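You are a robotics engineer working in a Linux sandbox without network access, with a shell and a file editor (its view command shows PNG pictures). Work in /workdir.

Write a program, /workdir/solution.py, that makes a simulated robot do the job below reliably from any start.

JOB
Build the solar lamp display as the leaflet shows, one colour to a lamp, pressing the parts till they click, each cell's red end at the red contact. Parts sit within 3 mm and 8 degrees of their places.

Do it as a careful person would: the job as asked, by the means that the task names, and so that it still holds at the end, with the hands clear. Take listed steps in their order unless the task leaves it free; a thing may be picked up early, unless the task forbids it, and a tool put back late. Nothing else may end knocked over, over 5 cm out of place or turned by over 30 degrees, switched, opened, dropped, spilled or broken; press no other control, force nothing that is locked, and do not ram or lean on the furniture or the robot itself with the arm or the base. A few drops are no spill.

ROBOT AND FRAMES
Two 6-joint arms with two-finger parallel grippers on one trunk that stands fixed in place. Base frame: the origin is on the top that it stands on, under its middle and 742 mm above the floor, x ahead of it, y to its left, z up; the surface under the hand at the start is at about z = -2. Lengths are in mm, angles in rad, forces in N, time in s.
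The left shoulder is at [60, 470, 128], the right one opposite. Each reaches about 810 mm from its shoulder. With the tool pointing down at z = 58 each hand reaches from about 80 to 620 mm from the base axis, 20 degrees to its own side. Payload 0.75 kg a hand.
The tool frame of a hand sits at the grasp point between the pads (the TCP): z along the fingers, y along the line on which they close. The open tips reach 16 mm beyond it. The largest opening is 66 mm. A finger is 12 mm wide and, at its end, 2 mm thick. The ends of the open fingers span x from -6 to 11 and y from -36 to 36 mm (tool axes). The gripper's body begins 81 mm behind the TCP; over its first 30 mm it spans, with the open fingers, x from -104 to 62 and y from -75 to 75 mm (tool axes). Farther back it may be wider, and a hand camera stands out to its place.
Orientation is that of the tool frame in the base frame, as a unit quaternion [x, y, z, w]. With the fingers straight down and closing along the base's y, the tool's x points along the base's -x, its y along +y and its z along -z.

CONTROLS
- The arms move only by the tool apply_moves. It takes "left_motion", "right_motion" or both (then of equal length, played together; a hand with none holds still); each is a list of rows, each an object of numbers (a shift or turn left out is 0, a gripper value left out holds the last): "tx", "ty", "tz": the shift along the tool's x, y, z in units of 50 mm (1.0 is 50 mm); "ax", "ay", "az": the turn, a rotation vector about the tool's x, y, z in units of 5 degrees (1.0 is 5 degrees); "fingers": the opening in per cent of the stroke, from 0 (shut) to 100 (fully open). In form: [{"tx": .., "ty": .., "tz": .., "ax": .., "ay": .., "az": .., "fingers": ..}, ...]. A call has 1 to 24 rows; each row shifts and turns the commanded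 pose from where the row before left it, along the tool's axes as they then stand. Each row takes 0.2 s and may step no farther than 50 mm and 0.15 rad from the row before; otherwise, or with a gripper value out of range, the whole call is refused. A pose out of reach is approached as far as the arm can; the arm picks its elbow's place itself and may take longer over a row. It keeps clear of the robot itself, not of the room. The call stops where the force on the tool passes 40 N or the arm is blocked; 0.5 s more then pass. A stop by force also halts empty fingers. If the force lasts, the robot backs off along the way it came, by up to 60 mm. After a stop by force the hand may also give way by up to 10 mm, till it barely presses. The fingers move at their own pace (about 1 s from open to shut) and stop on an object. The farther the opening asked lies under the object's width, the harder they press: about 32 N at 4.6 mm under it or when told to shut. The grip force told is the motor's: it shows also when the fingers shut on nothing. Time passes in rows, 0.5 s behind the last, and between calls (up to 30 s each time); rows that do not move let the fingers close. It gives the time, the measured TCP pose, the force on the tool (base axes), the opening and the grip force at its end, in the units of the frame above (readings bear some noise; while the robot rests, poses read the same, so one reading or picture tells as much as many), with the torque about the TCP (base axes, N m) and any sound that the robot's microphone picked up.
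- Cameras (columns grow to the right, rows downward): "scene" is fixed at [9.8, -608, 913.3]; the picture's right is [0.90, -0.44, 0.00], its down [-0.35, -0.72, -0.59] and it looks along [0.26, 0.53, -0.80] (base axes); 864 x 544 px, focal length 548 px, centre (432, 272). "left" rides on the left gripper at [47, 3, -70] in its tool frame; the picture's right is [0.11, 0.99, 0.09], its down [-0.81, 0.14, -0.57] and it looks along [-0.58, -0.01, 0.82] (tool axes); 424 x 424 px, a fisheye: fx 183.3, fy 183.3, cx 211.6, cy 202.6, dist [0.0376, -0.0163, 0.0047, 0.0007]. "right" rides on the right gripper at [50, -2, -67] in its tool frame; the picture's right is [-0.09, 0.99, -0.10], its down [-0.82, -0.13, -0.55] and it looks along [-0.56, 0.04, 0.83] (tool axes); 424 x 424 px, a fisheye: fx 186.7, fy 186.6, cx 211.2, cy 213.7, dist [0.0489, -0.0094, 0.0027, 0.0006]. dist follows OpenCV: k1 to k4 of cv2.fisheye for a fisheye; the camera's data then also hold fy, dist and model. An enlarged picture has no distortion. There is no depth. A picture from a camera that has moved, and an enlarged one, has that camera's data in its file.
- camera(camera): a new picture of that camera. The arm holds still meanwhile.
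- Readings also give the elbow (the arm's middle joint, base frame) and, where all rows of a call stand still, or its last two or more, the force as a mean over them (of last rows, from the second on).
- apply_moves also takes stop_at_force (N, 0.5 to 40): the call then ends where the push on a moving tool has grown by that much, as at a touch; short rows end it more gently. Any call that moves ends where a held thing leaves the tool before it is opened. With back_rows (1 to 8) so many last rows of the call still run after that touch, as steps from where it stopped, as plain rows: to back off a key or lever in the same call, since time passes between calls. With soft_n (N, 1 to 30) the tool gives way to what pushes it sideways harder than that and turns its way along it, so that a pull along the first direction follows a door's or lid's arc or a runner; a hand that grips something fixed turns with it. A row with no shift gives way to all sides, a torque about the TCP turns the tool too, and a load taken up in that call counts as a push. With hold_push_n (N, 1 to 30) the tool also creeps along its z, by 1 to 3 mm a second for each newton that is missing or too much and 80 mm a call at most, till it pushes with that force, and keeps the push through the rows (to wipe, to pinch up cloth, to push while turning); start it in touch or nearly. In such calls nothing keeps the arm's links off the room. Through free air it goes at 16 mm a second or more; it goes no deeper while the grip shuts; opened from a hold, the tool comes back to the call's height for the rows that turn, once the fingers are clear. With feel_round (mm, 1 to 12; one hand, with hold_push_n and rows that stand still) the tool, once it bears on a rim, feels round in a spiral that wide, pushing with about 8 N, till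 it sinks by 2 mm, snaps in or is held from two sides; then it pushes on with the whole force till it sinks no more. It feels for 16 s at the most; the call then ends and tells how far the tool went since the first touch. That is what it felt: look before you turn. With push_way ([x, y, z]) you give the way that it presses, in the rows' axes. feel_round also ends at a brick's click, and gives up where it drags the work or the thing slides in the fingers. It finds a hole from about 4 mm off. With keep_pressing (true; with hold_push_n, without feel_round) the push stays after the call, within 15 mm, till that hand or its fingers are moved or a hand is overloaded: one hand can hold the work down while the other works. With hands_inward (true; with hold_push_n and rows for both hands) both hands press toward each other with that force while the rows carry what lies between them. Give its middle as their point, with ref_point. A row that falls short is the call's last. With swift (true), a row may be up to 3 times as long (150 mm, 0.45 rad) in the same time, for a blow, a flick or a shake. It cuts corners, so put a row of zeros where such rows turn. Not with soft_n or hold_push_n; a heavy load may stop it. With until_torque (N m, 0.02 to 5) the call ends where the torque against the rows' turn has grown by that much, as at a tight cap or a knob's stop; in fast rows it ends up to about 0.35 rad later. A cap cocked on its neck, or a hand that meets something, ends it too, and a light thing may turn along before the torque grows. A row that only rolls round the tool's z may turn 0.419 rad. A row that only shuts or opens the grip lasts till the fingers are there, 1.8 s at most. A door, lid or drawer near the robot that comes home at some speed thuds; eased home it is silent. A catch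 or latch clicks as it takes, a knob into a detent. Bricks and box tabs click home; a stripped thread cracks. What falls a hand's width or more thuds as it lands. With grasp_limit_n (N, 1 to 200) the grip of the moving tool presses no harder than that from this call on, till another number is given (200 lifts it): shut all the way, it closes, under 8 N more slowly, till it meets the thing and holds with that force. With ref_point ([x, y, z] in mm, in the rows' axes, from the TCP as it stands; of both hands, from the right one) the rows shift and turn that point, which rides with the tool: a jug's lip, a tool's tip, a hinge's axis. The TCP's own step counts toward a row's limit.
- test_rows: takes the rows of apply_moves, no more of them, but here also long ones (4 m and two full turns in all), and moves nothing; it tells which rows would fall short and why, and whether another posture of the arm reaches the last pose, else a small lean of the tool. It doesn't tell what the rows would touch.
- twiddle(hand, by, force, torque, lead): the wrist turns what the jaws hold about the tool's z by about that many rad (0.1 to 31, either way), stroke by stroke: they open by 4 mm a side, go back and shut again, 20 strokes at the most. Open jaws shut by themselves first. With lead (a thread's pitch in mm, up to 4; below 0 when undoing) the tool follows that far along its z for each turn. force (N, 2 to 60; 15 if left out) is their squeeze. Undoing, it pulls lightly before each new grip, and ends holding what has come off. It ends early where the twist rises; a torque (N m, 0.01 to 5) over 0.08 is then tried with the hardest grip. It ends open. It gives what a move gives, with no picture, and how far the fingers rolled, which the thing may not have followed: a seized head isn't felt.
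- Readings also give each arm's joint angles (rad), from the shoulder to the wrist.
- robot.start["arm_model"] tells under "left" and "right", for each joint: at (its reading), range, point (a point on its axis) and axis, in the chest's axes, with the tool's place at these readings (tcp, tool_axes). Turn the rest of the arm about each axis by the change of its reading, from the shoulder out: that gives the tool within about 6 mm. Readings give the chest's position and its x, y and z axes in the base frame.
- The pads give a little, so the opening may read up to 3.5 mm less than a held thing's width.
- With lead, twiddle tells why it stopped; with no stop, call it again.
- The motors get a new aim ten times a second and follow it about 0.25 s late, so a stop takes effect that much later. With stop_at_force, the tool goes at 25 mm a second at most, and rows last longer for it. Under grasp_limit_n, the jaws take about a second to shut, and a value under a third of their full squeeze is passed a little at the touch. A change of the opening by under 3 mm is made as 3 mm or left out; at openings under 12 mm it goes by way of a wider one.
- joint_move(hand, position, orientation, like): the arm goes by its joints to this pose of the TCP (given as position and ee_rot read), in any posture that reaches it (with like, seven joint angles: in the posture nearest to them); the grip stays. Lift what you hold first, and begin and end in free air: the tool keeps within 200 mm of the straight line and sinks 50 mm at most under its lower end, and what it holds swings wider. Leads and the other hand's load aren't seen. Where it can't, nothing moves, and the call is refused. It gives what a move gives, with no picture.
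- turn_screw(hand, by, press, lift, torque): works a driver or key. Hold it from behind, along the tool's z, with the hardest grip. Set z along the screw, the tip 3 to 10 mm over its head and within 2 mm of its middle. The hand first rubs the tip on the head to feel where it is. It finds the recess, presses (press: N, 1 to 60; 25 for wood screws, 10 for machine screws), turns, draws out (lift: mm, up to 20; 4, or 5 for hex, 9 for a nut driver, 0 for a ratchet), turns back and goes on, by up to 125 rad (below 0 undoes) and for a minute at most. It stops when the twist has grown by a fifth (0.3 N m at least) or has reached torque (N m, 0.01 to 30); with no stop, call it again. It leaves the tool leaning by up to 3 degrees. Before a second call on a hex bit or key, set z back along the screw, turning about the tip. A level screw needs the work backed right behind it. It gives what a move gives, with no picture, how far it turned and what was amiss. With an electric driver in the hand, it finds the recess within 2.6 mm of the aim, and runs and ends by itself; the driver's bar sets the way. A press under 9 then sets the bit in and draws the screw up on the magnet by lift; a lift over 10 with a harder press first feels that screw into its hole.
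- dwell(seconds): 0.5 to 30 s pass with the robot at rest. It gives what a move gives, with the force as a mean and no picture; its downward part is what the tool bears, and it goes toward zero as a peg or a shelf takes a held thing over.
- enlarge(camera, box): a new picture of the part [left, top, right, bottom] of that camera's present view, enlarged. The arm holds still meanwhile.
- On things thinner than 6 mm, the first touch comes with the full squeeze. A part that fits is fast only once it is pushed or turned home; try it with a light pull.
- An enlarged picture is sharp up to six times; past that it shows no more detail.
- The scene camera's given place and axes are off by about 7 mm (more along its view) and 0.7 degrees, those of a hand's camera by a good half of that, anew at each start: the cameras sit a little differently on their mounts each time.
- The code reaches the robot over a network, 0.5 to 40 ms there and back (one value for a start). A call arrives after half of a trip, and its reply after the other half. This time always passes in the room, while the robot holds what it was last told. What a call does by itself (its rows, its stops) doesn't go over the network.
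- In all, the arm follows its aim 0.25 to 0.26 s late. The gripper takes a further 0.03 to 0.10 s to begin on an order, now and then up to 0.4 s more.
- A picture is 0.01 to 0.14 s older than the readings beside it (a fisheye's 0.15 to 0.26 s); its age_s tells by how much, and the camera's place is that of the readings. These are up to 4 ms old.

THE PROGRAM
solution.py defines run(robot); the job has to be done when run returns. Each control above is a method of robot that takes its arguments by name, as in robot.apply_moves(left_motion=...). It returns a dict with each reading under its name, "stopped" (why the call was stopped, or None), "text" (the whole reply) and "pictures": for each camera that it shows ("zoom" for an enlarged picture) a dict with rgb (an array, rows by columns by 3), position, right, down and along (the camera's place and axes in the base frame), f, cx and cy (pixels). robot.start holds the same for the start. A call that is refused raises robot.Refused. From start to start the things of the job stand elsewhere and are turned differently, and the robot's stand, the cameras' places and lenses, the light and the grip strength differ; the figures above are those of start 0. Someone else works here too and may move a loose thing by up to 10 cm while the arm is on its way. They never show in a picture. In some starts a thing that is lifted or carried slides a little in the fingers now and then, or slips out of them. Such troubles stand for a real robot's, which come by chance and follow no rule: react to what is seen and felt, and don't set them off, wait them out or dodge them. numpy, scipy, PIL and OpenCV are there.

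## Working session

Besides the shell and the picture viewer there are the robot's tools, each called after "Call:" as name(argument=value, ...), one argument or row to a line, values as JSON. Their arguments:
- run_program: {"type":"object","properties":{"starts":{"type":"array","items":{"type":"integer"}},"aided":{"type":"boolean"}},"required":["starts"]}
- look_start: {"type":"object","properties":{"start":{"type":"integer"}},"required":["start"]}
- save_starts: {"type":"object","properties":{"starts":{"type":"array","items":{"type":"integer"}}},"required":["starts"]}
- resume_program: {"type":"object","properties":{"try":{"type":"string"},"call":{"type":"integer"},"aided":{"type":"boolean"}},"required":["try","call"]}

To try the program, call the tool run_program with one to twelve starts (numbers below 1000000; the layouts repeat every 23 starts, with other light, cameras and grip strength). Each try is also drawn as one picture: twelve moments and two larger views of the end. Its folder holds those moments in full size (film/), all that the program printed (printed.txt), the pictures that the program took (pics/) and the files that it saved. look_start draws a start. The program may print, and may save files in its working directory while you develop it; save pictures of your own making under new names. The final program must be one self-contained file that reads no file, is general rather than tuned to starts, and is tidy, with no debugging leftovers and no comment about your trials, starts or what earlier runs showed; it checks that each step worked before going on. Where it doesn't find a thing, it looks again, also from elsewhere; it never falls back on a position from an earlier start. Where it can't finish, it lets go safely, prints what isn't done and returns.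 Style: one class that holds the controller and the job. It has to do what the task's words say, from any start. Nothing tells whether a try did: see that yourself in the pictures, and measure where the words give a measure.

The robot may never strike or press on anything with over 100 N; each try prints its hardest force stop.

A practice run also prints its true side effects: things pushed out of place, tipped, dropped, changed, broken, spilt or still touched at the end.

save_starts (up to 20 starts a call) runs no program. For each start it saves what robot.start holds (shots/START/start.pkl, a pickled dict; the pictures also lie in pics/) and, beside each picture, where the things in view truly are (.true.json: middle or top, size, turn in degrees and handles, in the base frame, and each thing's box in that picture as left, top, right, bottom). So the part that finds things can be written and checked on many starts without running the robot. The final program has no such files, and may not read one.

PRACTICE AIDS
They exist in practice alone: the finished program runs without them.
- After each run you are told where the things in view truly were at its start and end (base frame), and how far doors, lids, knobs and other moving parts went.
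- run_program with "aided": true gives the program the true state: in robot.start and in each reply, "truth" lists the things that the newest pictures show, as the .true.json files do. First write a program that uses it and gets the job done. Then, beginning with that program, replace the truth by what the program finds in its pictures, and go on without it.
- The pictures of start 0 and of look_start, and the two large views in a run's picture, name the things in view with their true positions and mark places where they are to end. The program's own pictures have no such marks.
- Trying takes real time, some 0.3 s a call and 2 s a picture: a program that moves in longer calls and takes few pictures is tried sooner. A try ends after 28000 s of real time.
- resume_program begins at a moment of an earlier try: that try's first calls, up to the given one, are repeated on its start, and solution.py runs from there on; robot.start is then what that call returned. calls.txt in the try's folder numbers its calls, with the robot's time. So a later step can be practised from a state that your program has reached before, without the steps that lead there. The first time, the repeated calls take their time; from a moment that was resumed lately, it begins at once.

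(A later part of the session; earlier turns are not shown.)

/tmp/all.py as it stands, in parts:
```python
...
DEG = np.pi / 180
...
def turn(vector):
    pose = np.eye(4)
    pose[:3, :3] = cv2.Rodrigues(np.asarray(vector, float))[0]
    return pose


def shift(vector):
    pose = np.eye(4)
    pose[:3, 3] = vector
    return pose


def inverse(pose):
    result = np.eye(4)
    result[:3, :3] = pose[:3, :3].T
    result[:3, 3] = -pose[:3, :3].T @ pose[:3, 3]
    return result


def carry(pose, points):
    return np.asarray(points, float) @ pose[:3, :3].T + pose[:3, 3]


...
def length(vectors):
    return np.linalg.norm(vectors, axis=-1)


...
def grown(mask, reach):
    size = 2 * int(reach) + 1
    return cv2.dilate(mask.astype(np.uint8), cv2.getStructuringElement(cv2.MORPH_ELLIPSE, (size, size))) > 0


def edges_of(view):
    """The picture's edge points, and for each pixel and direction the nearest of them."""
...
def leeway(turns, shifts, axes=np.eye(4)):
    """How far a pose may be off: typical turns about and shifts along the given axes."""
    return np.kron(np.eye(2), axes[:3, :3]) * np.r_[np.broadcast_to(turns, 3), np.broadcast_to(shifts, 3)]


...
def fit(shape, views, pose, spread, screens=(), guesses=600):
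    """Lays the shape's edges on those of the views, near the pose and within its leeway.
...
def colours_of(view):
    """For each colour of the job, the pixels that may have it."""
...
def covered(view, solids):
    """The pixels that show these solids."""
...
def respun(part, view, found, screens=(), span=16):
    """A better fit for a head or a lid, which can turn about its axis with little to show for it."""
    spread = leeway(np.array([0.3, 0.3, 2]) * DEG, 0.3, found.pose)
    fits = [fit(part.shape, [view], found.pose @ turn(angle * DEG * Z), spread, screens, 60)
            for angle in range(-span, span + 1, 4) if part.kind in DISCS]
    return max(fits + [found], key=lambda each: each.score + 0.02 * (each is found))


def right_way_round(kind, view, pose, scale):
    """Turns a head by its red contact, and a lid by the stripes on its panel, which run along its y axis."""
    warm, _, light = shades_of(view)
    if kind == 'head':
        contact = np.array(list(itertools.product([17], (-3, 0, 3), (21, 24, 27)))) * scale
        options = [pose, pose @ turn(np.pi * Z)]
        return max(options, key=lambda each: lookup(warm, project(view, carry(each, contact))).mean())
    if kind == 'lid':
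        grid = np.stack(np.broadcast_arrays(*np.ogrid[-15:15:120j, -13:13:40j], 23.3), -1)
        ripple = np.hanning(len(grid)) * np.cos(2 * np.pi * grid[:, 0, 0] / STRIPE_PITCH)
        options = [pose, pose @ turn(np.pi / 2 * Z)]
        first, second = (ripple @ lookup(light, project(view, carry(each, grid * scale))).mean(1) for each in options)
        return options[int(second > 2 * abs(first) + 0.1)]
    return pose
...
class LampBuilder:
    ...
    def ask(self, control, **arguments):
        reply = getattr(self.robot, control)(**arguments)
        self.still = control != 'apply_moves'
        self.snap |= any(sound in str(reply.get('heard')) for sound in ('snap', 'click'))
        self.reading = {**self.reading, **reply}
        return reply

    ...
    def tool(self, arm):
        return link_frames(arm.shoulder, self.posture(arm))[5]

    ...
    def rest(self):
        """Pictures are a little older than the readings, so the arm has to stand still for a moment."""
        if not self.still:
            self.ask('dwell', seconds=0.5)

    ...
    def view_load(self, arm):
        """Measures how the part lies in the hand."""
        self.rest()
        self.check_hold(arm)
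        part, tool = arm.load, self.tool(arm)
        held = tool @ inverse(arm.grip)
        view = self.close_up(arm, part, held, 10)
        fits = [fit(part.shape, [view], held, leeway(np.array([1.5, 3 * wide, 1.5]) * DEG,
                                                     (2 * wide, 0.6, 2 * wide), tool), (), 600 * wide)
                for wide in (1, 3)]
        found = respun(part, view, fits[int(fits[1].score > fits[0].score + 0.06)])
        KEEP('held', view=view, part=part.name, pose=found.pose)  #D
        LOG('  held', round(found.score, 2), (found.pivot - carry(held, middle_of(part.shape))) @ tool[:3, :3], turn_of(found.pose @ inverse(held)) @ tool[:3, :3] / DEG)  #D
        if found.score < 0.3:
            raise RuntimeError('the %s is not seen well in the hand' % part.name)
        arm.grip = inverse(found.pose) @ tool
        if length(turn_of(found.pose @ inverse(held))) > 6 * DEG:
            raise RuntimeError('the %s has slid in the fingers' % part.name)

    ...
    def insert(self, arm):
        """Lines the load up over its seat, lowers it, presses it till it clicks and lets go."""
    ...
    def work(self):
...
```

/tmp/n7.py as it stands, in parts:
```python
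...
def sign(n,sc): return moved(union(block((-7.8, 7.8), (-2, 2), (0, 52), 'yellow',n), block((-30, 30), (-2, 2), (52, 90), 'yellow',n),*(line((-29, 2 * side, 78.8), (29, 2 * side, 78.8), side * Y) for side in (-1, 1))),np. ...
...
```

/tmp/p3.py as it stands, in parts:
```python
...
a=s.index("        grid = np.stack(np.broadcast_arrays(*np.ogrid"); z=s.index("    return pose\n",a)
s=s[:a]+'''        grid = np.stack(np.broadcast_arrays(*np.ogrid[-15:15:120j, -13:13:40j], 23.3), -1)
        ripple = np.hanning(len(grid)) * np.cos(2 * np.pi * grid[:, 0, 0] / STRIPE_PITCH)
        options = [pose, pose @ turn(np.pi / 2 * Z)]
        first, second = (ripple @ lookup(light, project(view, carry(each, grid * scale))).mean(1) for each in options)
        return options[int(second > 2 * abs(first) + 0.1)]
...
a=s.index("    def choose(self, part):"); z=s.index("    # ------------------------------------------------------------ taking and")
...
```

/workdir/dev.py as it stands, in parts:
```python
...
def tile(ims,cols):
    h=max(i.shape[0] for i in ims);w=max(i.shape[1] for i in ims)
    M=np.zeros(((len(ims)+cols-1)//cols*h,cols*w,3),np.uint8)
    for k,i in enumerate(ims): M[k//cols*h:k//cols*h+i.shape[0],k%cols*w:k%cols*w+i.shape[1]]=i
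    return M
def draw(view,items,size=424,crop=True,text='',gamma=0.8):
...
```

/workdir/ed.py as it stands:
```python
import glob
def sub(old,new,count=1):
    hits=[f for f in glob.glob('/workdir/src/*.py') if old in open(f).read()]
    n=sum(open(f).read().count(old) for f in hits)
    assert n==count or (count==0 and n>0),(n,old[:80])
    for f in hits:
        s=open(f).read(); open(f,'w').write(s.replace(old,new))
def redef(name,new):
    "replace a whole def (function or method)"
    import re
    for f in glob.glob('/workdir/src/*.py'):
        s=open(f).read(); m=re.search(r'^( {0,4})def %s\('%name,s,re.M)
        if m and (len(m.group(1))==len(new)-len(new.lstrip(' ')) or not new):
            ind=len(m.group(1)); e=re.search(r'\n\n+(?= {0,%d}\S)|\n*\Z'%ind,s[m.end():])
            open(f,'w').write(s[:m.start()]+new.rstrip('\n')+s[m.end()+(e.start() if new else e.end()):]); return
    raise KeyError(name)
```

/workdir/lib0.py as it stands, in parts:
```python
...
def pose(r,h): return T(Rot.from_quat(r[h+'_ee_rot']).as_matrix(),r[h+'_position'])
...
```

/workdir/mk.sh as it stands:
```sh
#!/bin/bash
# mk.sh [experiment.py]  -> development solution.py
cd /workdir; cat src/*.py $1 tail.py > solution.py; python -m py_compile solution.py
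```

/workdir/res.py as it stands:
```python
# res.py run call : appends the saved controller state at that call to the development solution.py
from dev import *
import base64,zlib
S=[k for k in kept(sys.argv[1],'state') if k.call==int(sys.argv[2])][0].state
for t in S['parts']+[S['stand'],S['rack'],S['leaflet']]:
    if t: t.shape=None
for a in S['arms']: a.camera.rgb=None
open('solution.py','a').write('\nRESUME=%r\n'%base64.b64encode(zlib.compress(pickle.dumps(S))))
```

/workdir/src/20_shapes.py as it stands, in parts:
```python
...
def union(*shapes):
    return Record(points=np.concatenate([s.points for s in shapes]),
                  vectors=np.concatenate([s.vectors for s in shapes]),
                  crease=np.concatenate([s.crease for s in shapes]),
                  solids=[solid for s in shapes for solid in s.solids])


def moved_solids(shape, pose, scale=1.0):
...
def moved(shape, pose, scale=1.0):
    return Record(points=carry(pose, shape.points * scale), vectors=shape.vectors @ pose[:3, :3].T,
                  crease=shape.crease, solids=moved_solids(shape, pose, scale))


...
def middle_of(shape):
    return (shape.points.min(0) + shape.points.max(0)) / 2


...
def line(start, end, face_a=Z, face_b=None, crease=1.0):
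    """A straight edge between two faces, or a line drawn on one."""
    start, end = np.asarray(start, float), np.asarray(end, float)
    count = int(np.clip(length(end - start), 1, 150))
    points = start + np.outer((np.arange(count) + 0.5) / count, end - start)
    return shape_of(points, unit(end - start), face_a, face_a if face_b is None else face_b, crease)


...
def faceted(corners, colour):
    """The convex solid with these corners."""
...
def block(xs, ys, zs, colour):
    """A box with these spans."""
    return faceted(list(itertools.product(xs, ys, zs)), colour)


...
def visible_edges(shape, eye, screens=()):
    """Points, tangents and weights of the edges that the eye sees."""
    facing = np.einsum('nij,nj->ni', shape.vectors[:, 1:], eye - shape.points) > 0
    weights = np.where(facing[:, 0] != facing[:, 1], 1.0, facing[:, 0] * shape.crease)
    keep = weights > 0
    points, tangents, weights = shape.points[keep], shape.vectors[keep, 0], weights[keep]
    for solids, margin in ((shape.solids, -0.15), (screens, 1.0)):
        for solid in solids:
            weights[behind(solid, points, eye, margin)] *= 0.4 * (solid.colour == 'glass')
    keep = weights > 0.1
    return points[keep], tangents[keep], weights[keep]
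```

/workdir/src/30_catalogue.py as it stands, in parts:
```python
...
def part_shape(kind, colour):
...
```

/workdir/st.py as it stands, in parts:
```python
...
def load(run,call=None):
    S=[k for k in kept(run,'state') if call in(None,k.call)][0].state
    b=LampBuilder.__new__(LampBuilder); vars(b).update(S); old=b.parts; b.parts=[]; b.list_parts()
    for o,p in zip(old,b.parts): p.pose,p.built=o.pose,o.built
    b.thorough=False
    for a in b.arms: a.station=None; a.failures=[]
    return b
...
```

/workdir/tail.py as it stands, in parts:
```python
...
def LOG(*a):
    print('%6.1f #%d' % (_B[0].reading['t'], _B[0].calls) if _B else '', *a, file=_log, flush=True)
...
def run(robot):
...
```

View /workdir/v/a.png

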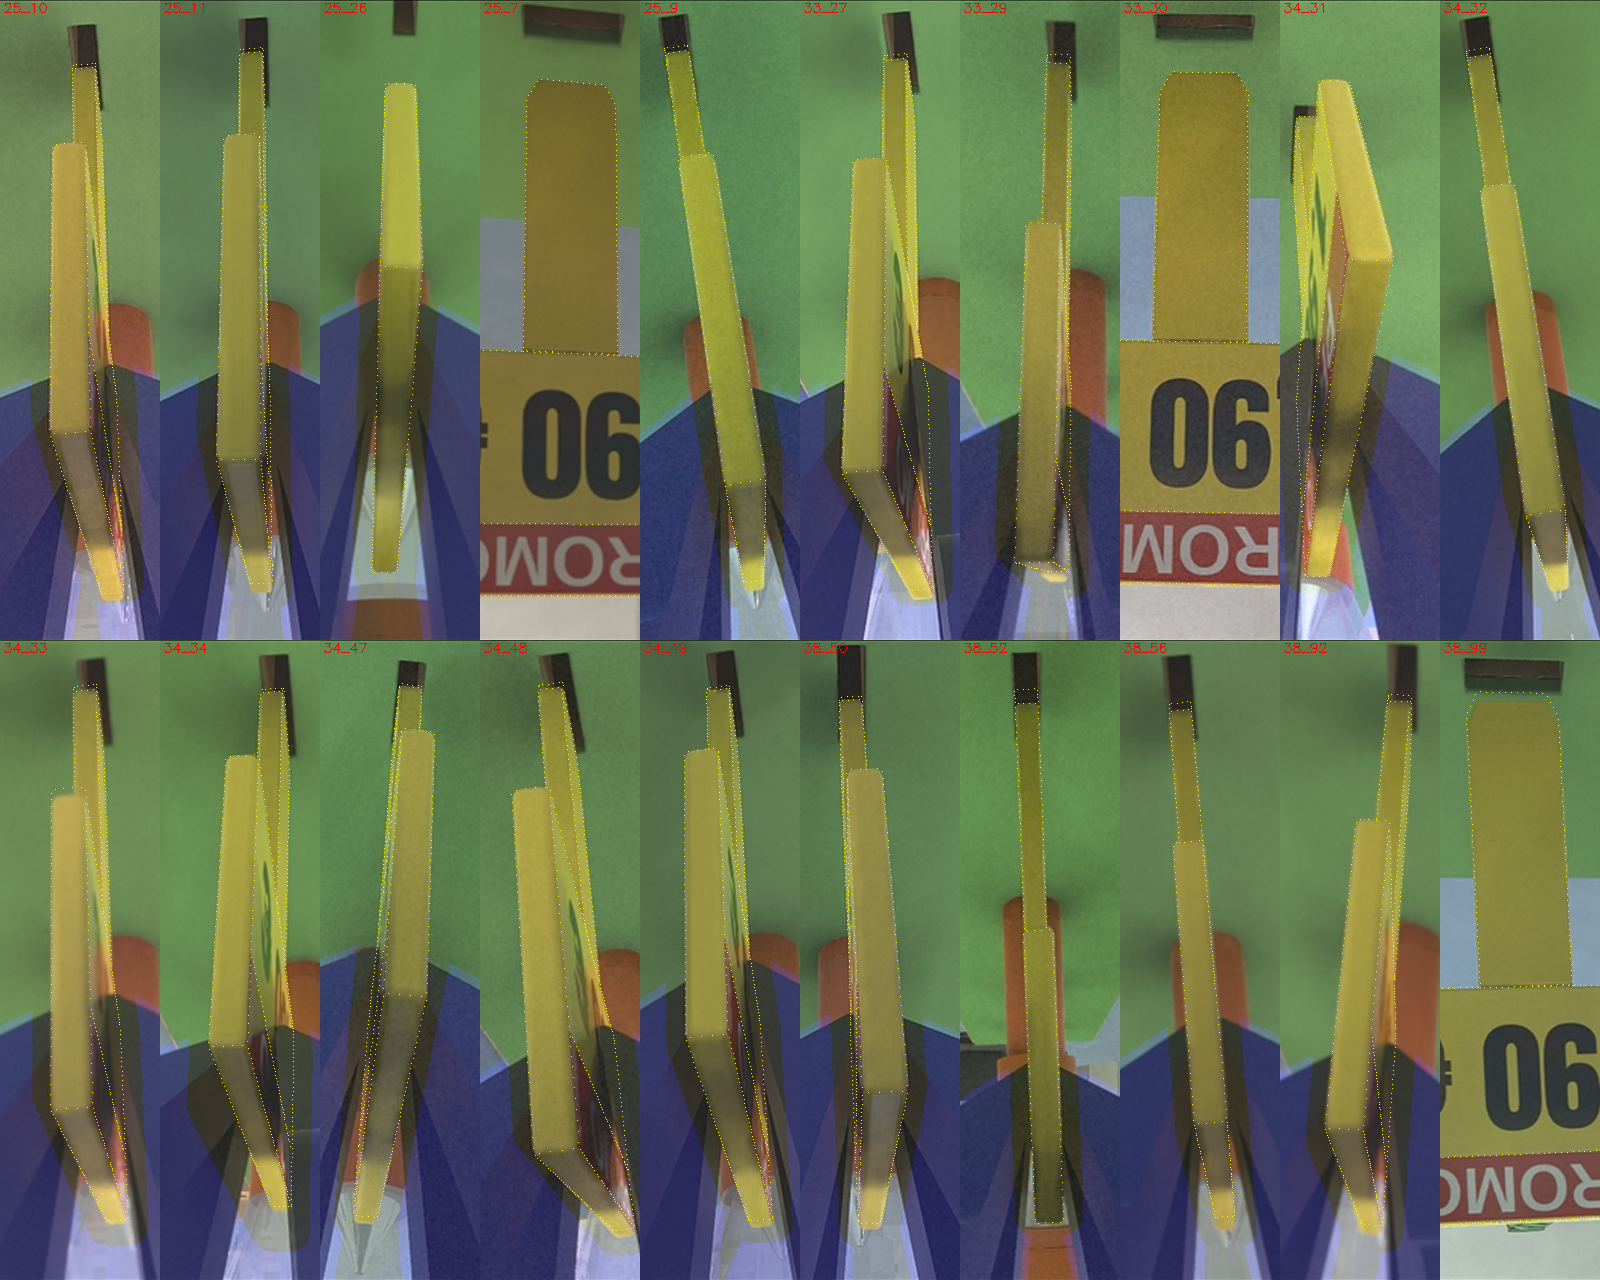

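```bash
cd /workdir && export OPENBLAS_NUM_THREADS=1 && python - <<'EOF'
from ed import *
sub("np.where(facing[:, 0] != facing[:, 1], 1.0, facing[:, 0] * shape.crease)", "np.where(facing[:, 0] != facing[:, 1], shape.crease.clip(1), facing[:, 0] * shape.crease)")
sub('''def right_way_round(''', '''def retilted(part, view, found, tool):
    """A better fit for the sign in a hand, where little but its short edges tells how it lies between the pads."""
    view.usable, view.edges = grown(colours_of(view)['yellow'] | colours_of(view)['red'], 6), None
    edges_of(view)
    view.usable[:] = True
    shape, height = union(part.shape), part.shape.points[:, 2]
    shape.crease[(height < 0.1) | (height > 10) & (np.abs(shape.vectors[:, 0, 1]) > 0.9)] = 8
    better = fit(shape, [view], found.pose, leeway(np.array([0.5, 3, 0.5]) * DEG, (3, 0.3, 3), tool), (), 4000)
    return better if better.score > 0.45 else found


def right_way_round(''')
sub('''        found = respun(part, view, fits[int(fits[1].score > fits[0].score + 0.06)])
''','''        found = fits[int(fits[1].score > fits[0].score + 0.06)]
        found = retilted(part, view, found, tool) if part.kind == 'sign' else respun(part, view, found)
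''')
EOF
cat > /tmp/s2.py <<'EOF'
import sys; sys.path.insert(0,'/workdir')
from dev import *
D=[o for o in pickle.load(open('/tmp/signs.pkl','rb')) if o.local is not None]
ims=[];seen={};prev=None;txt={}
for o in D:
    sh=moved(part_shape('sign',None),np.eye(4),o.scale); v=o.view
    cam=carry(inverse(o.pose),v.pose[:3,3]); ax=o.pose@turn(90*DEG*Z*(abs(cam[1])>50))
    f=retilted(Record(shape=sh),v,Record(pose=o.pose,score=0),ax)
    d=inverse(o.pose)@f.pose; s=np.sign(cam[0])
    seen[o.run]=seen.get(o.run,0)+1; nose=carry(inverse(v.pose),f.pose[:3,3])
    if seen[o.run]<5: txt[o.run]=txt.get(o.run,'')+' | %.2f %s %s'%(f.score,(d[:3,3]*(s,1,1)).round(1),'' if seen[o.run]==1 else 'd%.1f'%length(nose-prev))
    prev=nose
    if seen[o.run]==2: ims.append(draw(v,[(sh,f.pose)],640,False,'')[:,240:400].copy()); cv2.putText(ims[-1],o.run[1:4]+o.run[9:],(3,12),0,0.45,(0,0,255),1)
for k,t in txt.items(): print(k,t)
cv2.imwrite('v/a.png',tile(ims,10))
EOF
time python /tmp/s2.py
```

```text
025_start10  | 0.00 [0. 0. 0.]  | 0.00 [0. 0. 0.] d0.2
025_start11  | 0.45 [ 1.8 -0.   1.6]  | 0.47 [ 2.8 -0.   1.3] d0.1
025_start26  | 0.66 [-0.7 -0.  -0.1]  | 0.65 [-0.9 -0.  -0.2] d0.1
025_start7  | 0.76 [-0.1 -2.2  1.8]  | 0.76 [-0.   1.6  1.8] d0.1
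025_start9  | 0.48 [2.4 0.  0.8]  | 0.52 [2.7 0.  1.1] d0.4
033_start27  | 0.00 [0. 0. 0.]  | 0.00 [0. 0. 0.] d0.1
033_start29  | 0.00 [0. 0. 0.]  | 0.00 [0. 0. 0.] d0.9
033_start30  | 0.71 [-0.   3.4  0.3]  | 0.69 [0.  0.  0.2] d0.1
034_start31  | 0.00 [-0.  0.  0.]  | 0.45 [ 2.2 -0.1  1. ] d1.8
034_start32  | 0.46 [ 1.4 -0.   0.3]  | 0.51 [ 2.9 -0.   1.3] d1.0
034_start33  | 0.00 [0. 0. 0.]  | 0.00 [0. 0. 0.] d0.3
034_start34  | 0.00 [0. 0. 0.]  | 0.00 [0. 0. 0.] d0.3 | 0.00 [0. 0. 0.] d2.9 | 0.00 [0. 0. 0.] d0.1
034_start47  | 0.00 [0. 0. 0.]  | 0.00 [0. 0. 0.] d0.8
034_start48  | 0.00 [-0.  0.  0.]  | 0.46 [2.6 0.4 0.7] d2.7
034_start49  | 0.00 [-0.  0.  0.]  | 0.00 [-0.  0.  0.] d0.8
038_start50  | 0.50 [-0.7  0.   0.1]  | 0.51 [-0.8 -0.1  0.1] d0.1
038_start52  | 0.51 [3.4 0.1 1.1]  | 0.52 [2.8 0.1 0.7] d1.0
038_start56  | 0.00 [0. 0. 0.]  | 0.00 [0. 0. 0.] d2.0 | 0.00 [0. 0. 0.] d0.1 | 0.00 [0. 0. 0.] d1.5
038_start92  | 0.00 [-0.  0.  0.]  | 0.00 [-0.  0.  0.] d0.4 | 0.00 [-0.  0.  0.] d0.6 | 0.00 [-0.  0.  0.] d0.2
038_start99  | 0.71 [0.1 0.  0.2]  | 0.73 [ 0.  -0.1  0.2] d1.4
real	0m14.952s
user	0m13.738s
sys	0m1.270s
```

```bash
cd /workdir && export OPENBLAS_NUM_THREADS=1 && python - <<'EOF'
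from ed import *
redef('retilted', '''def retilted(part, view, found, tool):
    """A better fit for the sign in a hand, where little but its short edges tells how it lies between the pads."""
    shown = view.usable | grown(covered(view, moved_solids(part.shape, found.pose)), 12)
    view.usable, view.edges = shown & (grown(colours_of(view)['yellow'], 3) | ~view.usable), None
    edges_of(view)
    view.usable = shown
    shape, height = union(part.shape), part.shape.points[:, 2]
    shape.crease[(height < 0.1) | (height > 10) & (np.abs(shape.vectors[:, 0, 1]) > 0.9)] = 8
    better = fit(shape, [view], found.pose, leeway(np.array([0.5, 3, 0.5]) * DEG, (3, 0.3, 3), tool), (), 4000)
    return better if better.score > 0.35 else found
''')
EOF
time python /tmp/s2.py
```

```text
025_start10  | 0.44 [ 0.3 -0.1  2.9]  | 0.46 [ 0.4 -0.1  2.7] d0.0
025_start11  | 0.44 [1.8 0.  1.6]  | 0.46 [ 2.8 -0.   1.3] d0.1
025_start26  | 0.65 [-0.7 -0.  -0.1]  | 0.64 [-0.9 -0.  -0.2] d0.1
025_start7  | 0.68 [-0.1 -2.1  1.9]  | 0.68 [-0.1  1.7  1.9] d0.0
025_start9  | 0.52 [2.4 0.1 0.7]  | 0.53 [2.7 0.  1.1] d0.6
033_start27  | 0.47 [ 0.7 -0.1  2.3]  | 0.48 [ 0.5 -0.1  2.2] d0.2
033_start29  | 0.36 [0.9 0.2 1.6]  | 0.42 [ 0.8 -0.   0.4] d1.7
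033_start30  | 0.63 [-0.   3.3  0.4]  | 0.61 [-0.  -0.1  0.3] d0.0
034_start31  | 0.48 [ 1.8 -0.2 -0.2]  | 0.48 [ 2.2 -0.1  1. ] d0.1
034_start32  | 0.49 [ 1.4 -0.   0.3]  | 0.53 [ 2.9 -0.   1.2] d1.0
034_start33  | 0.41 [ 2.3 -0.2  0.7]  | 0.41 [ 2.2 -0.3  0.4] d0.1
034_start34  | 0.50 [-1.6  0.2 -5.3]  | 0.51 [-1.5  0.2 -5.1] d0.1 | 0.49 [-1.2  0.2 -4.5] d3.2 | 0.51 [-1.4  0.2 -4.6] d0.1
034_start47  | 0.46 [3.4 0.  2.8]  | 0.45 [ 3.1 -0.   2.2] d0.2
034_start48  | 0.45 [2.6 0.3 0.8]  | 0.49 [2.5 0.4 0.6] d0.1
034_start49  | 0.49 [1.9 0.1 1.5]  | 0.48 [2.5 0.2 1.2] d0.2
038_start50  | 0.43 [-0.7  0.   0.2]  | 0.46 [-1.  -0.1 -0.3] d0.5
038_start52  | 0.50 [3.4 0.1 1.1]  | 0.50 [2.3 0.1 0.3] d0.4
038_start56  | 0.46 [-1.1 -0.  -0.4]  | 0.36 [-1.8  0.   0.5] d1.8 | 0.45 [-2.7 -0.  -0.9] d1.6 | 0.39 [-4.1  0.  -1.1] d0.1
038_start92  | 0.00 [-0.  0.  0.]  | 0.37 [-1.   0.1 -0.2] d0.6 | 0.35 [-1.5  0.  -0.4] d0.1 | 0.38 [-1.2  0.1 -0.4] d0.5
038_start99  | 0.63 [ 0.  -0.1  0.3]  | 0.63 [0.  1.2 0.4] d0.1
real	0m15.064s
user	0m13.789s
sys	0m1.270s
```

View /workdir/v/a.png

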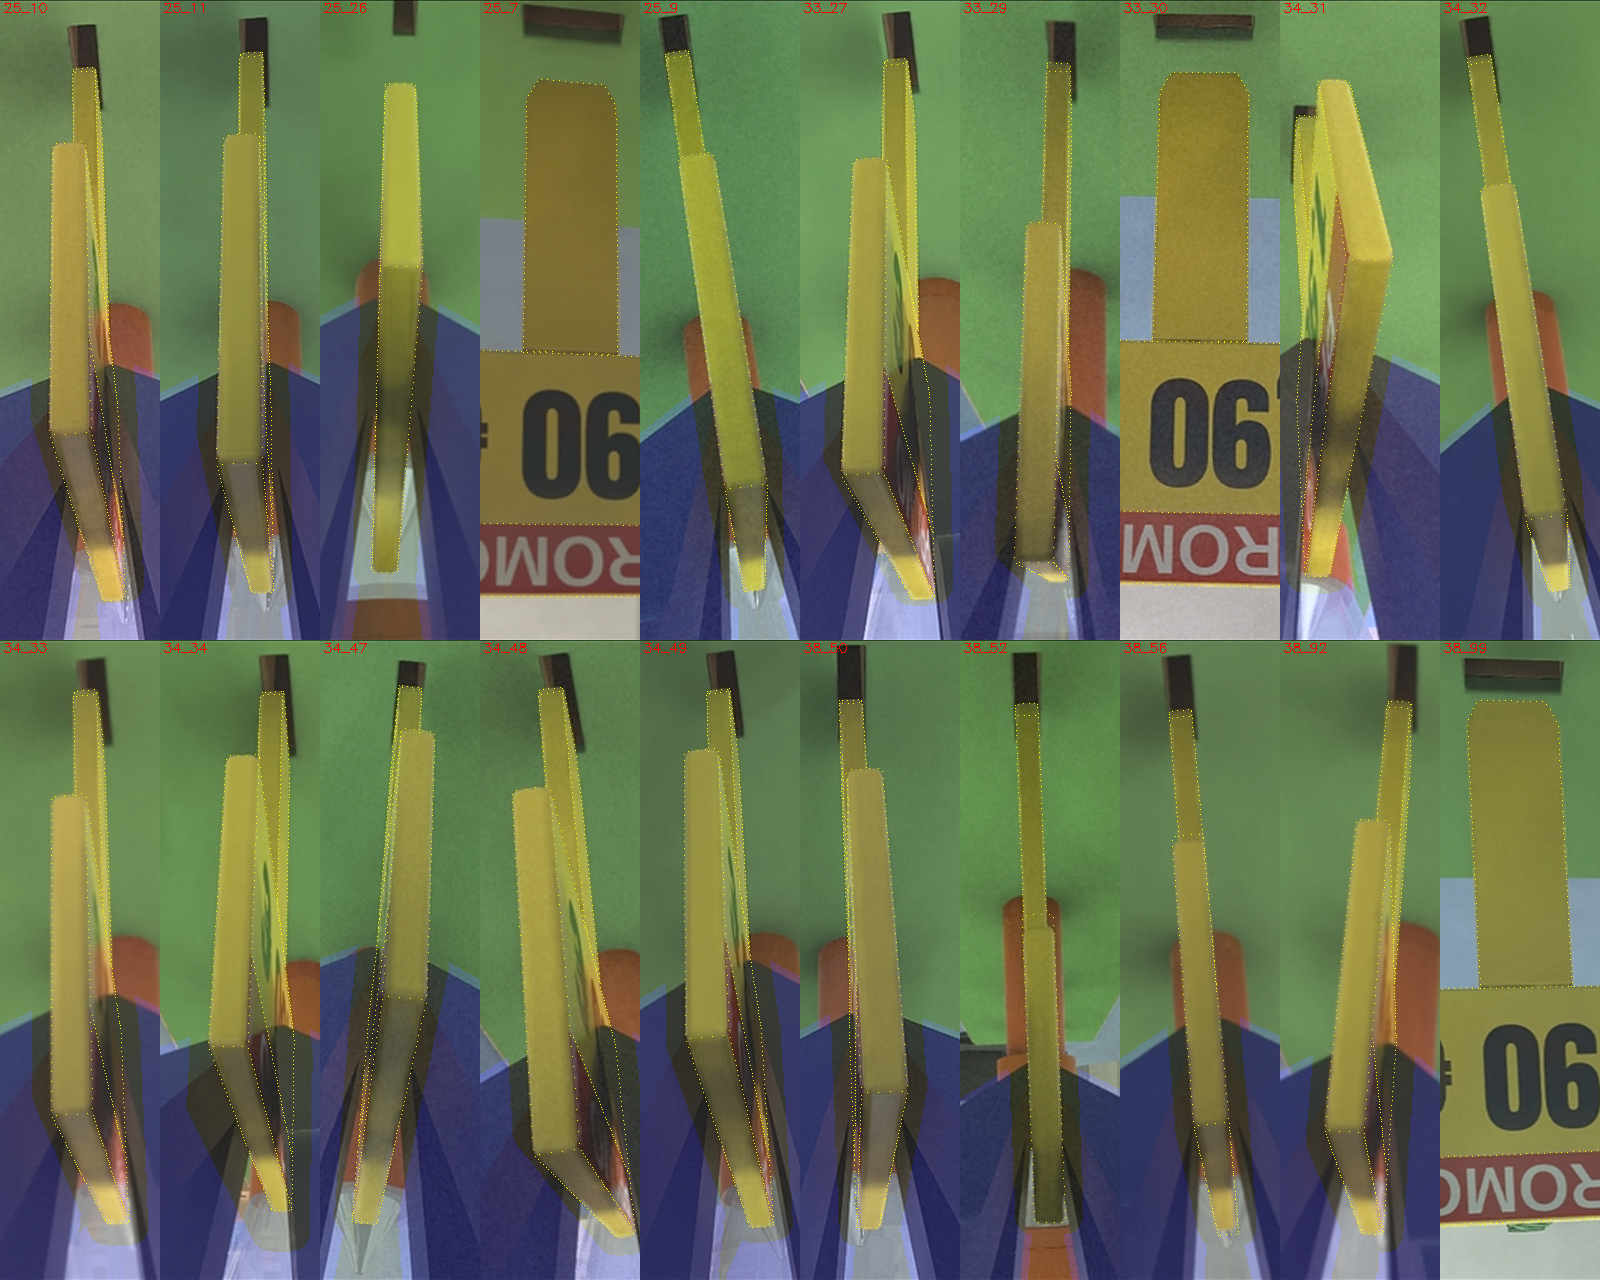

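```bash
cd /workdir && export OPENBLAS_NUM_THREADS=1 && cat > x11.py <<'EOF'


def exp(b):
    press = b.press
    def logged(arm, goal, most, slack):
        def say(tag):
            b.rest(); b.ask('camera', camera=arm.name)
            T = [t for t in b.truth if t['name'] == 'price sign']; S = b.true_stand
            W = shift([*S['centre'][:2], S['foot_top_z'][0]]) @ turn(S['yaw'] * DEG * Z); k = S['size'][0] / 360 / b.scale
            held = inverse(b.seat_seen) @ b.tool(arm) @ inverse(arm.grip); m = middle_of(arm.load.shape)
            LOG('  CHECK', tag, 'believed', carry(held, m) - m, 'nose', held[:3, 3], 'cam', carry(inverse(b.seat_seen), (b.tool(arm) @ arm.mount)[:3, 3]), 'true', T and carry(inverse(W), T[0]['centre']) - k * carry(arm.load.seat, m), T and T[0]['tilt'], round(k, 3), T and T[0])
        if arm.load and arm.load.kind == 'sign':
            if most == 6: say('hover')
            r = press(arm, goal, most, slack); say('pressed'); return r
        return press(arm, goal, most, slack)
    view_seat = b.view_seat
    def seen(arm): b.seat_seen = view_seat(arm); return b.seat_seen
    b.press, b.view_seat = logged, seen
    b.work()
EOF
grep -h "STATE black lid" runs/038_start{56,92,50,52}/log.txt runs/034_start{34,47}/log.txt; C=$(grep -h "STATE black lid" runs/038_start56/log.txt | sed -E 's/.*#([0-9]+).*/\1/'); ./mk.sh x11.py && python res.py 038_start56 $C
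```

```text
1433.1 #1015 STATE black lid
1357.8 #948 STATE black lid
1295.2 #925 STATE black lid
1313.6 #917 STATE black lid
1246.6 #874 STATE black lid
1276.3 #937 STATE black lid
```

Call:
resume_program(
  try="038_start56",
  call=1015,
  aided=true,
)

```text
start 56: the program ran to its end; ended at 1574 s after 85 calls; force stops 0; side effects: none; picture: runs/042_start56/film.png
truly, at the start (base frame, mm): lamp display stand middle [318.0, 67.0, 25.0], turned -89.0 degrees; price sign middle [382.0, 333.0, 47.0], turned -4.0 degrees; black lamp spike middle [295.0, 582.0, 7.0], turned -24.0 degrees; black lamp tube middle [423.0, 385.0, 52.0], turned -94.0 degrees; black lamp lens middle [599.0, -228.0, 25.0], turned -8.0 degrees; black lamp head middle [322.0, -415.0, 12.0], turned -143.0 degrees; rechargeable cell middle [373.0, 597.0, 5.0], turned -61.0 degrees; black lamp lid middle [277.0, -227.0, 9.0], turned -135.0 degrees; white lamp spike middle [483.0, 411.0, 9.0], turned 80.0 degrees; white lamp tube middle [563.0, 245.0, 8.0], turned -101.0 degrees; white lamp lens middle [481.0, -403.0, 25.0], turned 142.0 degrees; white lamp head middle [435.0, 139.0, 12.0], turned 80.0 degrees; rechargeable cell middle [410.0, 440.0, 12.0], turned 58.0 degrees; white lamp lid middle [97.0, -256.0, 9.0], turned 177.0 degrees; orange lamp spike middle [477.0, 264.0, 7.0], turned -35.0 degrees; orange lamp tube middle [201.0, 223.0, 8.0], turned 75.0 degrees
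truly, at the end (base frame, mm): lamp display stand middle [318.0, 67.0, 25.0], turned -89.0 degrees; price sign middle [320.0, -58.0, 66.0], turned -89.0 degrees; black lamp spike middle [316.0, 182.0, 43.0], turned -117.0 degrees; black lamp tube middle [316.0, 182.0, 104.0], turned -130.0 degrees; black lamp lens middle [316.0, 182.0, 164.0], turned 57.0 degrees; black lamp head middle [316.0, 182.0, 198.0], turned -89.0 degrees; rechargeable cell middle [319.0, 16.0, 174.0], turned -89.0 degrees; black lamp lid middle [316.0, 182.0, 208.0], turned -89.0 degrees; white lamp tube middle [317.0, 99.0, 96.0], turned -148.0 degrees; white lamp lens middle [317.0, 99.0, 148.0], turned 157.0 degrees; white lamp head middle [317.0, 99.0, 181.0], turned -89.0 degrees; rechargeable cell middle [316.0, 182.0, 208.0], turned -89.0 degrees; white lamp lid middle [317.0, 99.0, 191.0], turned -89.0 degrees; orange lamp spike middle [319.0, 16.0, 43.0], turned 177.0 degrees; orange lamp tube middle [319.0, 16.0, 87.0], turned 45.0 degrees; orange lamp lens middle [319.0, 16.0, 131.0], turned -65.0 degrees
The display is built.
```

```bash
cd /workdir && cut -c1-330 $(ls -d runs/04*_start56 | tail -1)/log.txt; ./mk.sh x11.py && python res.py 034_start34 874
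```

```text
1433.1 #1015 price sign cost 5.3 left lean 55 open 20 RELAY [382.4 333.8  -0.2]
1447.5 #1020   see 0.87 0.64 [383.7 330.9  40.2] [ 0.4 -1.3 -0.9] [ 0.5  0.  -0.9]
1456.6 #1027   see 0.8 0.58 [384.9 330.9  40.1] [1.  0.  0.3] [ 0.1 -0.1  0.1]
1458.6 #1028   down [ 0.7 -0.7  0.4]
1459.7 #1029   gap 2.5 3.7 32.8 [ 0.7  0.5 -0.2]
1480.2 #1035   held 0.47 [ 1.2 -1.   2.1] [0.7 1.  1. ]
1480.2 #1035   pass 0.2 0.0 [141.6 114.9   8.6] -120 -35
1491.3 #1040   see 0.72 0.4 [140.7 117.1  49.7] [-0.8  2.  -0.3] [1.  0.2 0.5]
1506.1 #1051   see 0.82 0.6 [141.2 117.2  49.5] [ 0.9  0.2 -0.1] [ 0.4 -0.6 -0.1]
1508.0 #1052   down [ 0.2 -0.3  0.6]
1508.9 #1053   dragged [ 0.2 -0.1 -0. ] [0. 0. 0.]
1508.9 #1053   gap 2.5 3.7 32.9 [-0.4 -0.5 -0.7]
1527.1 #1060   held 0.42 [ 1.2  0.2 -0.8] [-0.1 -1.8  0.4]
1527.1 #1062   seat 0.64 0.9 40 [ 0.3  1.1 -0.4] [ 0.1 -0.  -0.1] [ 0.  -0.7  0. ]
1542.5 #1073   held 0.39 [-0.2  0.  -0. ] [-0.   0.3 -0.1]
1542.5 #1075   seat 0.65 0.82 25 [ 0.7  1.2 -0.5] [-0.2  0.  -0. ] [-0.1 -0.7  0.1]
1552.6 #1081   hover [0.2 0.1 7.5]
1553.6 #1083   CHECK hover believed [-0.   0.4 35.1] nose [-0.   0.2 35.1] cam [ 93.6  -0.6 148.5] true [-1.9 -0.1 33.5] 1 1.005 {'name': 'price sign', 'centre': [320.0, -56.0, 99.0], 'size': [55.0, 4.0, 83.0], 'yaw': -89.0, 'tilt': 1, 'foot_top_z': [57.0, 141.0]}
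1555.2 #1084   press 0 False [1.5, -0.2, 2.7] [ 0.6 -0.3  0.9]
1556.2 #1086   CHECK pressed believed [ 0.5  0.6 21.5] nose [ 0.7  0.5 21.5] cam [ 93.8  -1.4 135.3] true [-0.9 -0.2 19.5] 1 1.005 {'name': 'price sign', 'centre': [320.0, -57.0, 85.0], 'size': [55.0, 4.0, 83.0], 'yaw': -90.0, 'tilt': 1, 'foot_top_z': [43.0, 127.0]}
1558.2 #1087   press 0 False [0.6, -2.9, 10.4] [ 0.8 -0.9  2.3]
1559.1 #1088   press 6 False [1.0, -2.0, 14.8] [ 0.9 -1.   2.3]
1560.0 #1089   press 12 False [-4.3, -6.5, 15.7] [ 0.8 -0.9  2.3]
1561.1 #1091   CHECK pressed believed [0.9 0.8 2.3] nose [0.8 0.8 2.3] cam [ 94.6  -1.3 115.5] true [-0.9 -0.2  0.5] 1 1.005 {'name': 'price sign', 'centre': [320.0, -57.0, 66.0], 'size': [55.0, 4.0, 83.0], 'yaw': -90.0, 'tilt': 1, 'foot_top_z': [24.0, 108.0]}
1567.6 #1098   after 0.9 [ 0.1 -0.3  0.8] [ 0.1  0.6 -0.2]
1567.6 #1098   TRUE price sign [ 0.1 -0.2  0.5] 0 0
1567.6 #1098 STATE price sign
1574.5 #1100 real 118 cpu 14
```

Call:
resume_program(
  try="034_start34",
  call=874,
  aided=true,
)

```text
start 34: the program ran to its end; ended at 1370 s after 72 calls; force stops 0; side effects: none; picture: runs/043_start34/film.png
truly, at the start (base frame, mm): lamp display stand middle [305.0, -135.0, 22.0], turned -90.0 degrees; price sign middle [388.0, 137.0, 46.0], turned -6.0 degrees; black lamp spike middle [592.0, 118.0, 3.0], turned -177.0 degrees; black lamp tube middle [433.0, 187.0, 51.0], turned 0.0 degrees; black lamp lens middle [139.0, -618.0, 22.0], turned 154.0 degrees; black lamp head middle [280.0, -538.0, 8.0], turned 146.0 degrees; rechargeable cell middle [344.0, 380.0, 0.0], turned 116.0 degrees; black lamp lid middle [419.0, -177.0, 5.0], turned -175.0 degrees; white lamp spike middle [451.0, 402.0, 3.0], turned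 114.0 degrees; white lamp tube middle [551.0, 192.0, 4.0], turned -24.0 degrees; white lamp lens middle [465.0, -595.0, 22.0], turned 81.0 degrees; white lamp head middle [206.0, -58.0, 8.0], turned 87.0 degrees; rechargeable cell middle [151.0, 329.0, 0.0], turned -166.0 degrees; white lamp lid middle [471.0, -262.0, 5.0], turned 38.0 degrees; orange lamp spike middle [535.0, 278.0, 3.0], turned 136.0 degrees; orange lamp tube middle [531.0, -122.0, 4.0], turned 8.0 degrees
truly, at the end (base frame, mm): lamp display stand middle [305.0, -135.0, 22.0], turned -90.0 degrees; price sign middle [305.0, -267.0, 65.0], turned -90.0 degrees; black lamp spike middle [306.0, -11.0, 41.0], turned 155.0 degrees; black lamp tube middle [306.0, -11.0, 106.0], turned -4.0 degrees; black lamp lens middle [306.0, -11.0, 171.0], turned -165.0 degrees; black lamp head middle [306.0, -11.0, 207.0], turned -90.0 degrees; rechargeable cell middle [306.0, -11.0, 217.0], turned -90.0 degrees; black lamp lid middle [306.0, -11.0, 217.0], turned 90.0 degrees; white lamp spike middle [305.0, -100.0, 41.0], turned 171.0 degrees; white lamp tube middle [305.0, -100.0, 97.0], turned -32.0 degrees; white lamp lens middle [305.0, -100.0, 153.0], turned 157.0 degrees; white lamp head middle [305.0, -100.0, 189.0], turned -91.0 degrees; rechargeable cell middle [305.0, -100.0, 199.0], turned -90.0 degrees; white lamp lid middle [305.0, -100.0, 199.0], turned 90.0 degrees; orange lamp spike middle [305.0, -189.0, 41.0], turned 124.0 degrees; orange lamp tube middle [305.0, -189.0, 88.0], turned 180.0 degrees
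The display is built.
```

```bash
cd /workdir && cut -c1-150 $(ls -d runs/04*_start34 | tail -1)/log.txt
```

```text
1246.6 #874 price sign cost 5.0 left lean 55 open 20 RELAY [384.8 138.8   0.2]
1268.7 #881   see 0.82 0.75 [387.9 137.9  41.4] [ 2.4 -2.3 -2.6] [-0.2  0.4 -0. ]
1272.5 #885   see 0.84 0.76 [388.1 137.9  40.1] [-0.1  0.1 -0.6] [0.  0.2 0.1]
1274.4 #886   down [-0.6 -0.   2.1]
1277.4 #889   gap 2.9 3.9 33.3 [ 0.1 -0.7 -0.7]
1291.7 #894   held 0.59 [ 2.8 -0.3 -3.9] [ 0.1 -2.7  0. ]
1291.7 #894   pass 0.1 0.0 [144.1 121.5  12.8] -150 -35
1303.6 #899   see 0.76 0.43 [140.5 121.4  53.9] [-2.5  1.1 -2.7] [0.5 0.5 0.1]
1309.0 #904   see 0.75 0.46 [140.9 121.2  53.1] [ 0.3 -0.2 -0.2] [-0.1  0.1 -0. ]
1311.1 #905   down [ 0.7 -0.9  0.4]
1312.2 #906   dragged [ 0.4 -0.5  0.3] [-0.1  0.1  0.1]
1312.2 #906   gap 2.9 3.9 33.8 [ 0.7 -0.4 -0.4]
1334.0 #914   held 0.48 [4.2 0.4 2.9] [ 0.1 -0.7  0.6]
1334.0 #916   seat 0.76 0.94 26 [ 0.6 -0.6 -0.9] [-0.3 -0.  -0.1] [-0.1 -0.2  0.1]
1348.2 #926   held 0.51 [0. 0. 0.] [ 0. -0. -0.]
1348.2 #928   seat 0.76 0.89 17 [ 0.7 -0.9 -0.6] [-0.3 -0.  -0.1] [-0.2  0.1  0.3]
1348.2 #928   hover [-0.5  0.3  7.5]
1348.2 #929   CHECK hover believed [-0.  -0.5 36.7] nose [-0.1 -0.5 36.7] cam [ 74.4 -10.8 156.5] true [-1.1 -1.  35.1] 0 1.012 {'name': 'price sign',
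1350.6 #930   press 0 False [1.3, 0.5, 4.2] [-0.5 -0.7 -0.6]
1351.7 #932   CHECK pressed believed [ 0.8 -0.6 21.6] nose [ 0.7 -0.7 21.6] cam [ 75.1 -10.9 141.5] true [-1.1 -1.  20.1] 0 1.012 {'name': 'price sign
1353.6 #933   press 0 False [-0.5, -1.5, 8.9] [ 0.7 -0.5  2. ]
1354.6 #934   press 6 False [0.7, -3.1, 17.0] [ 0.9 -0.6  2. ]
1355.5 #935   press 12 False [-4.5, -2.5, 15.0] [ 0.3 -0.4  2.1]
1356.5 #937   CHECK pressed believed [0.4 0.5 2. ] nose [0.3 0.8 2. ] cam [ 74.9 -10.  121.7] true [-1.1  0.   0.1] 1 1.012 {'name': 'price sign', 'ce
1363.1 #944   after 0.78 [0.8 0.2 0.2] [-0.2  0.8  0.1]
1363.1 #944   TRUE price sign [-1.1  0.   0.1] 0 0
1363.1 #944 STATE price sign
1370.0 #946 real 100 cpu 12
```

```bash
cd /workdir && export OPENBLAS_NUM_THREADS=1 && cat > /tmp/s4.py <<'EOF'
import sys; sys.path.insert(0,'/workdir')
from dev import *
D=[o for o in pickle.load(open('/tmp/signs.pkl','rb')) if o.local is not None]
P={'025_start11':1.1,'025_start26':2.5,'034_start31':1.6,'034_start32':1.4,'034_start33':1.8,'034_start48':1.5,'034_start49':1.1,'038_start50':1.8,'038_start92':2.1}
D=list({o.run:o for o in D if o.run in P}.values())
def shape(t=2,tp=2,w=29.9,lo=50.2,hi=89.9,tip=5.8):
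    post = [(side * x, y, z) for x, z in ((tip, 0), (7.8, 4), (7.8, 50)) for side in (-1, 1) for y in (-tp, tp)]
    return union(faceted(post, 'yellow'), block((-w, w), (-t, t), (lo, hi), 'yellow'), *(line((-29, t * side, 78.6), (29, t * side, 78.6), side * Y) for side in (-1, 1)))
for kw in ({},dict(t=2.1),dict(t=2.2),dict(w=30.2),dict(w=30.3,lo=50,hi=90.3),dict(w=30.3,lo=50,hi=90.3,t=2.1),dict(tip=6.2),dict(w=30.5,lo=50.2,hi=90.6,t=2.1,tip=6)):
    R=[]
    for o in D:
        v=Record(**vars(o.view)); v.usable=v.usable.copy(); f=retilted(Record(shape=moved(shape(**kw),np.eye(4),o.scale)),v,Record(pose=o.pose,score=0),o.pose)
        d=inverse(o.pose)@f.pose; s=np.sign(carry(inverse(o.pose),v.pose[:3,3])[0]); R.append((f.score,d[0,3]*s,d[2,3]+P[o.run]))
    print(kw,np.mean(R,0).round(3),np.std(R,0))
EOF
time python /tmp/s4.py
```

```text
{} [0.48 1.34 2.2 ] [0.07 1.69 0.35]
{'t': 2.1} [0.47 1.3  2.13] [0.06 1.73 0.45]
{'t': 2.2} [0.46 0.85 1.47] [0.04 1.72 1.47]
{'w': 30.2} [0.48 1.3  2.11] [0.07 1.7  0.34]
{'w': 30.3, 'lo': 50, 'hi': 90.3} [0.48 0.97 1.61] [0.07 1.75 0.42]
{'w': 30.3, 'lo': 50, 'hi': 90.3, 't': 2.1} [0.47 0.91 1.52] [0.07 1.83 0.51]
{'tip': 6.2} [0.49 0.99 2.14] [0.07 1.67 0.34]
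{'w': 30.5, 'lo': 50.2, 'hi': 90.6, 't': 2.1, 'tip': 6} [0.47 0.52 1.13] [0.07 1.76 0.44]
real	0m16.530s
user	0m15.334s
sys	0m1.118s
```

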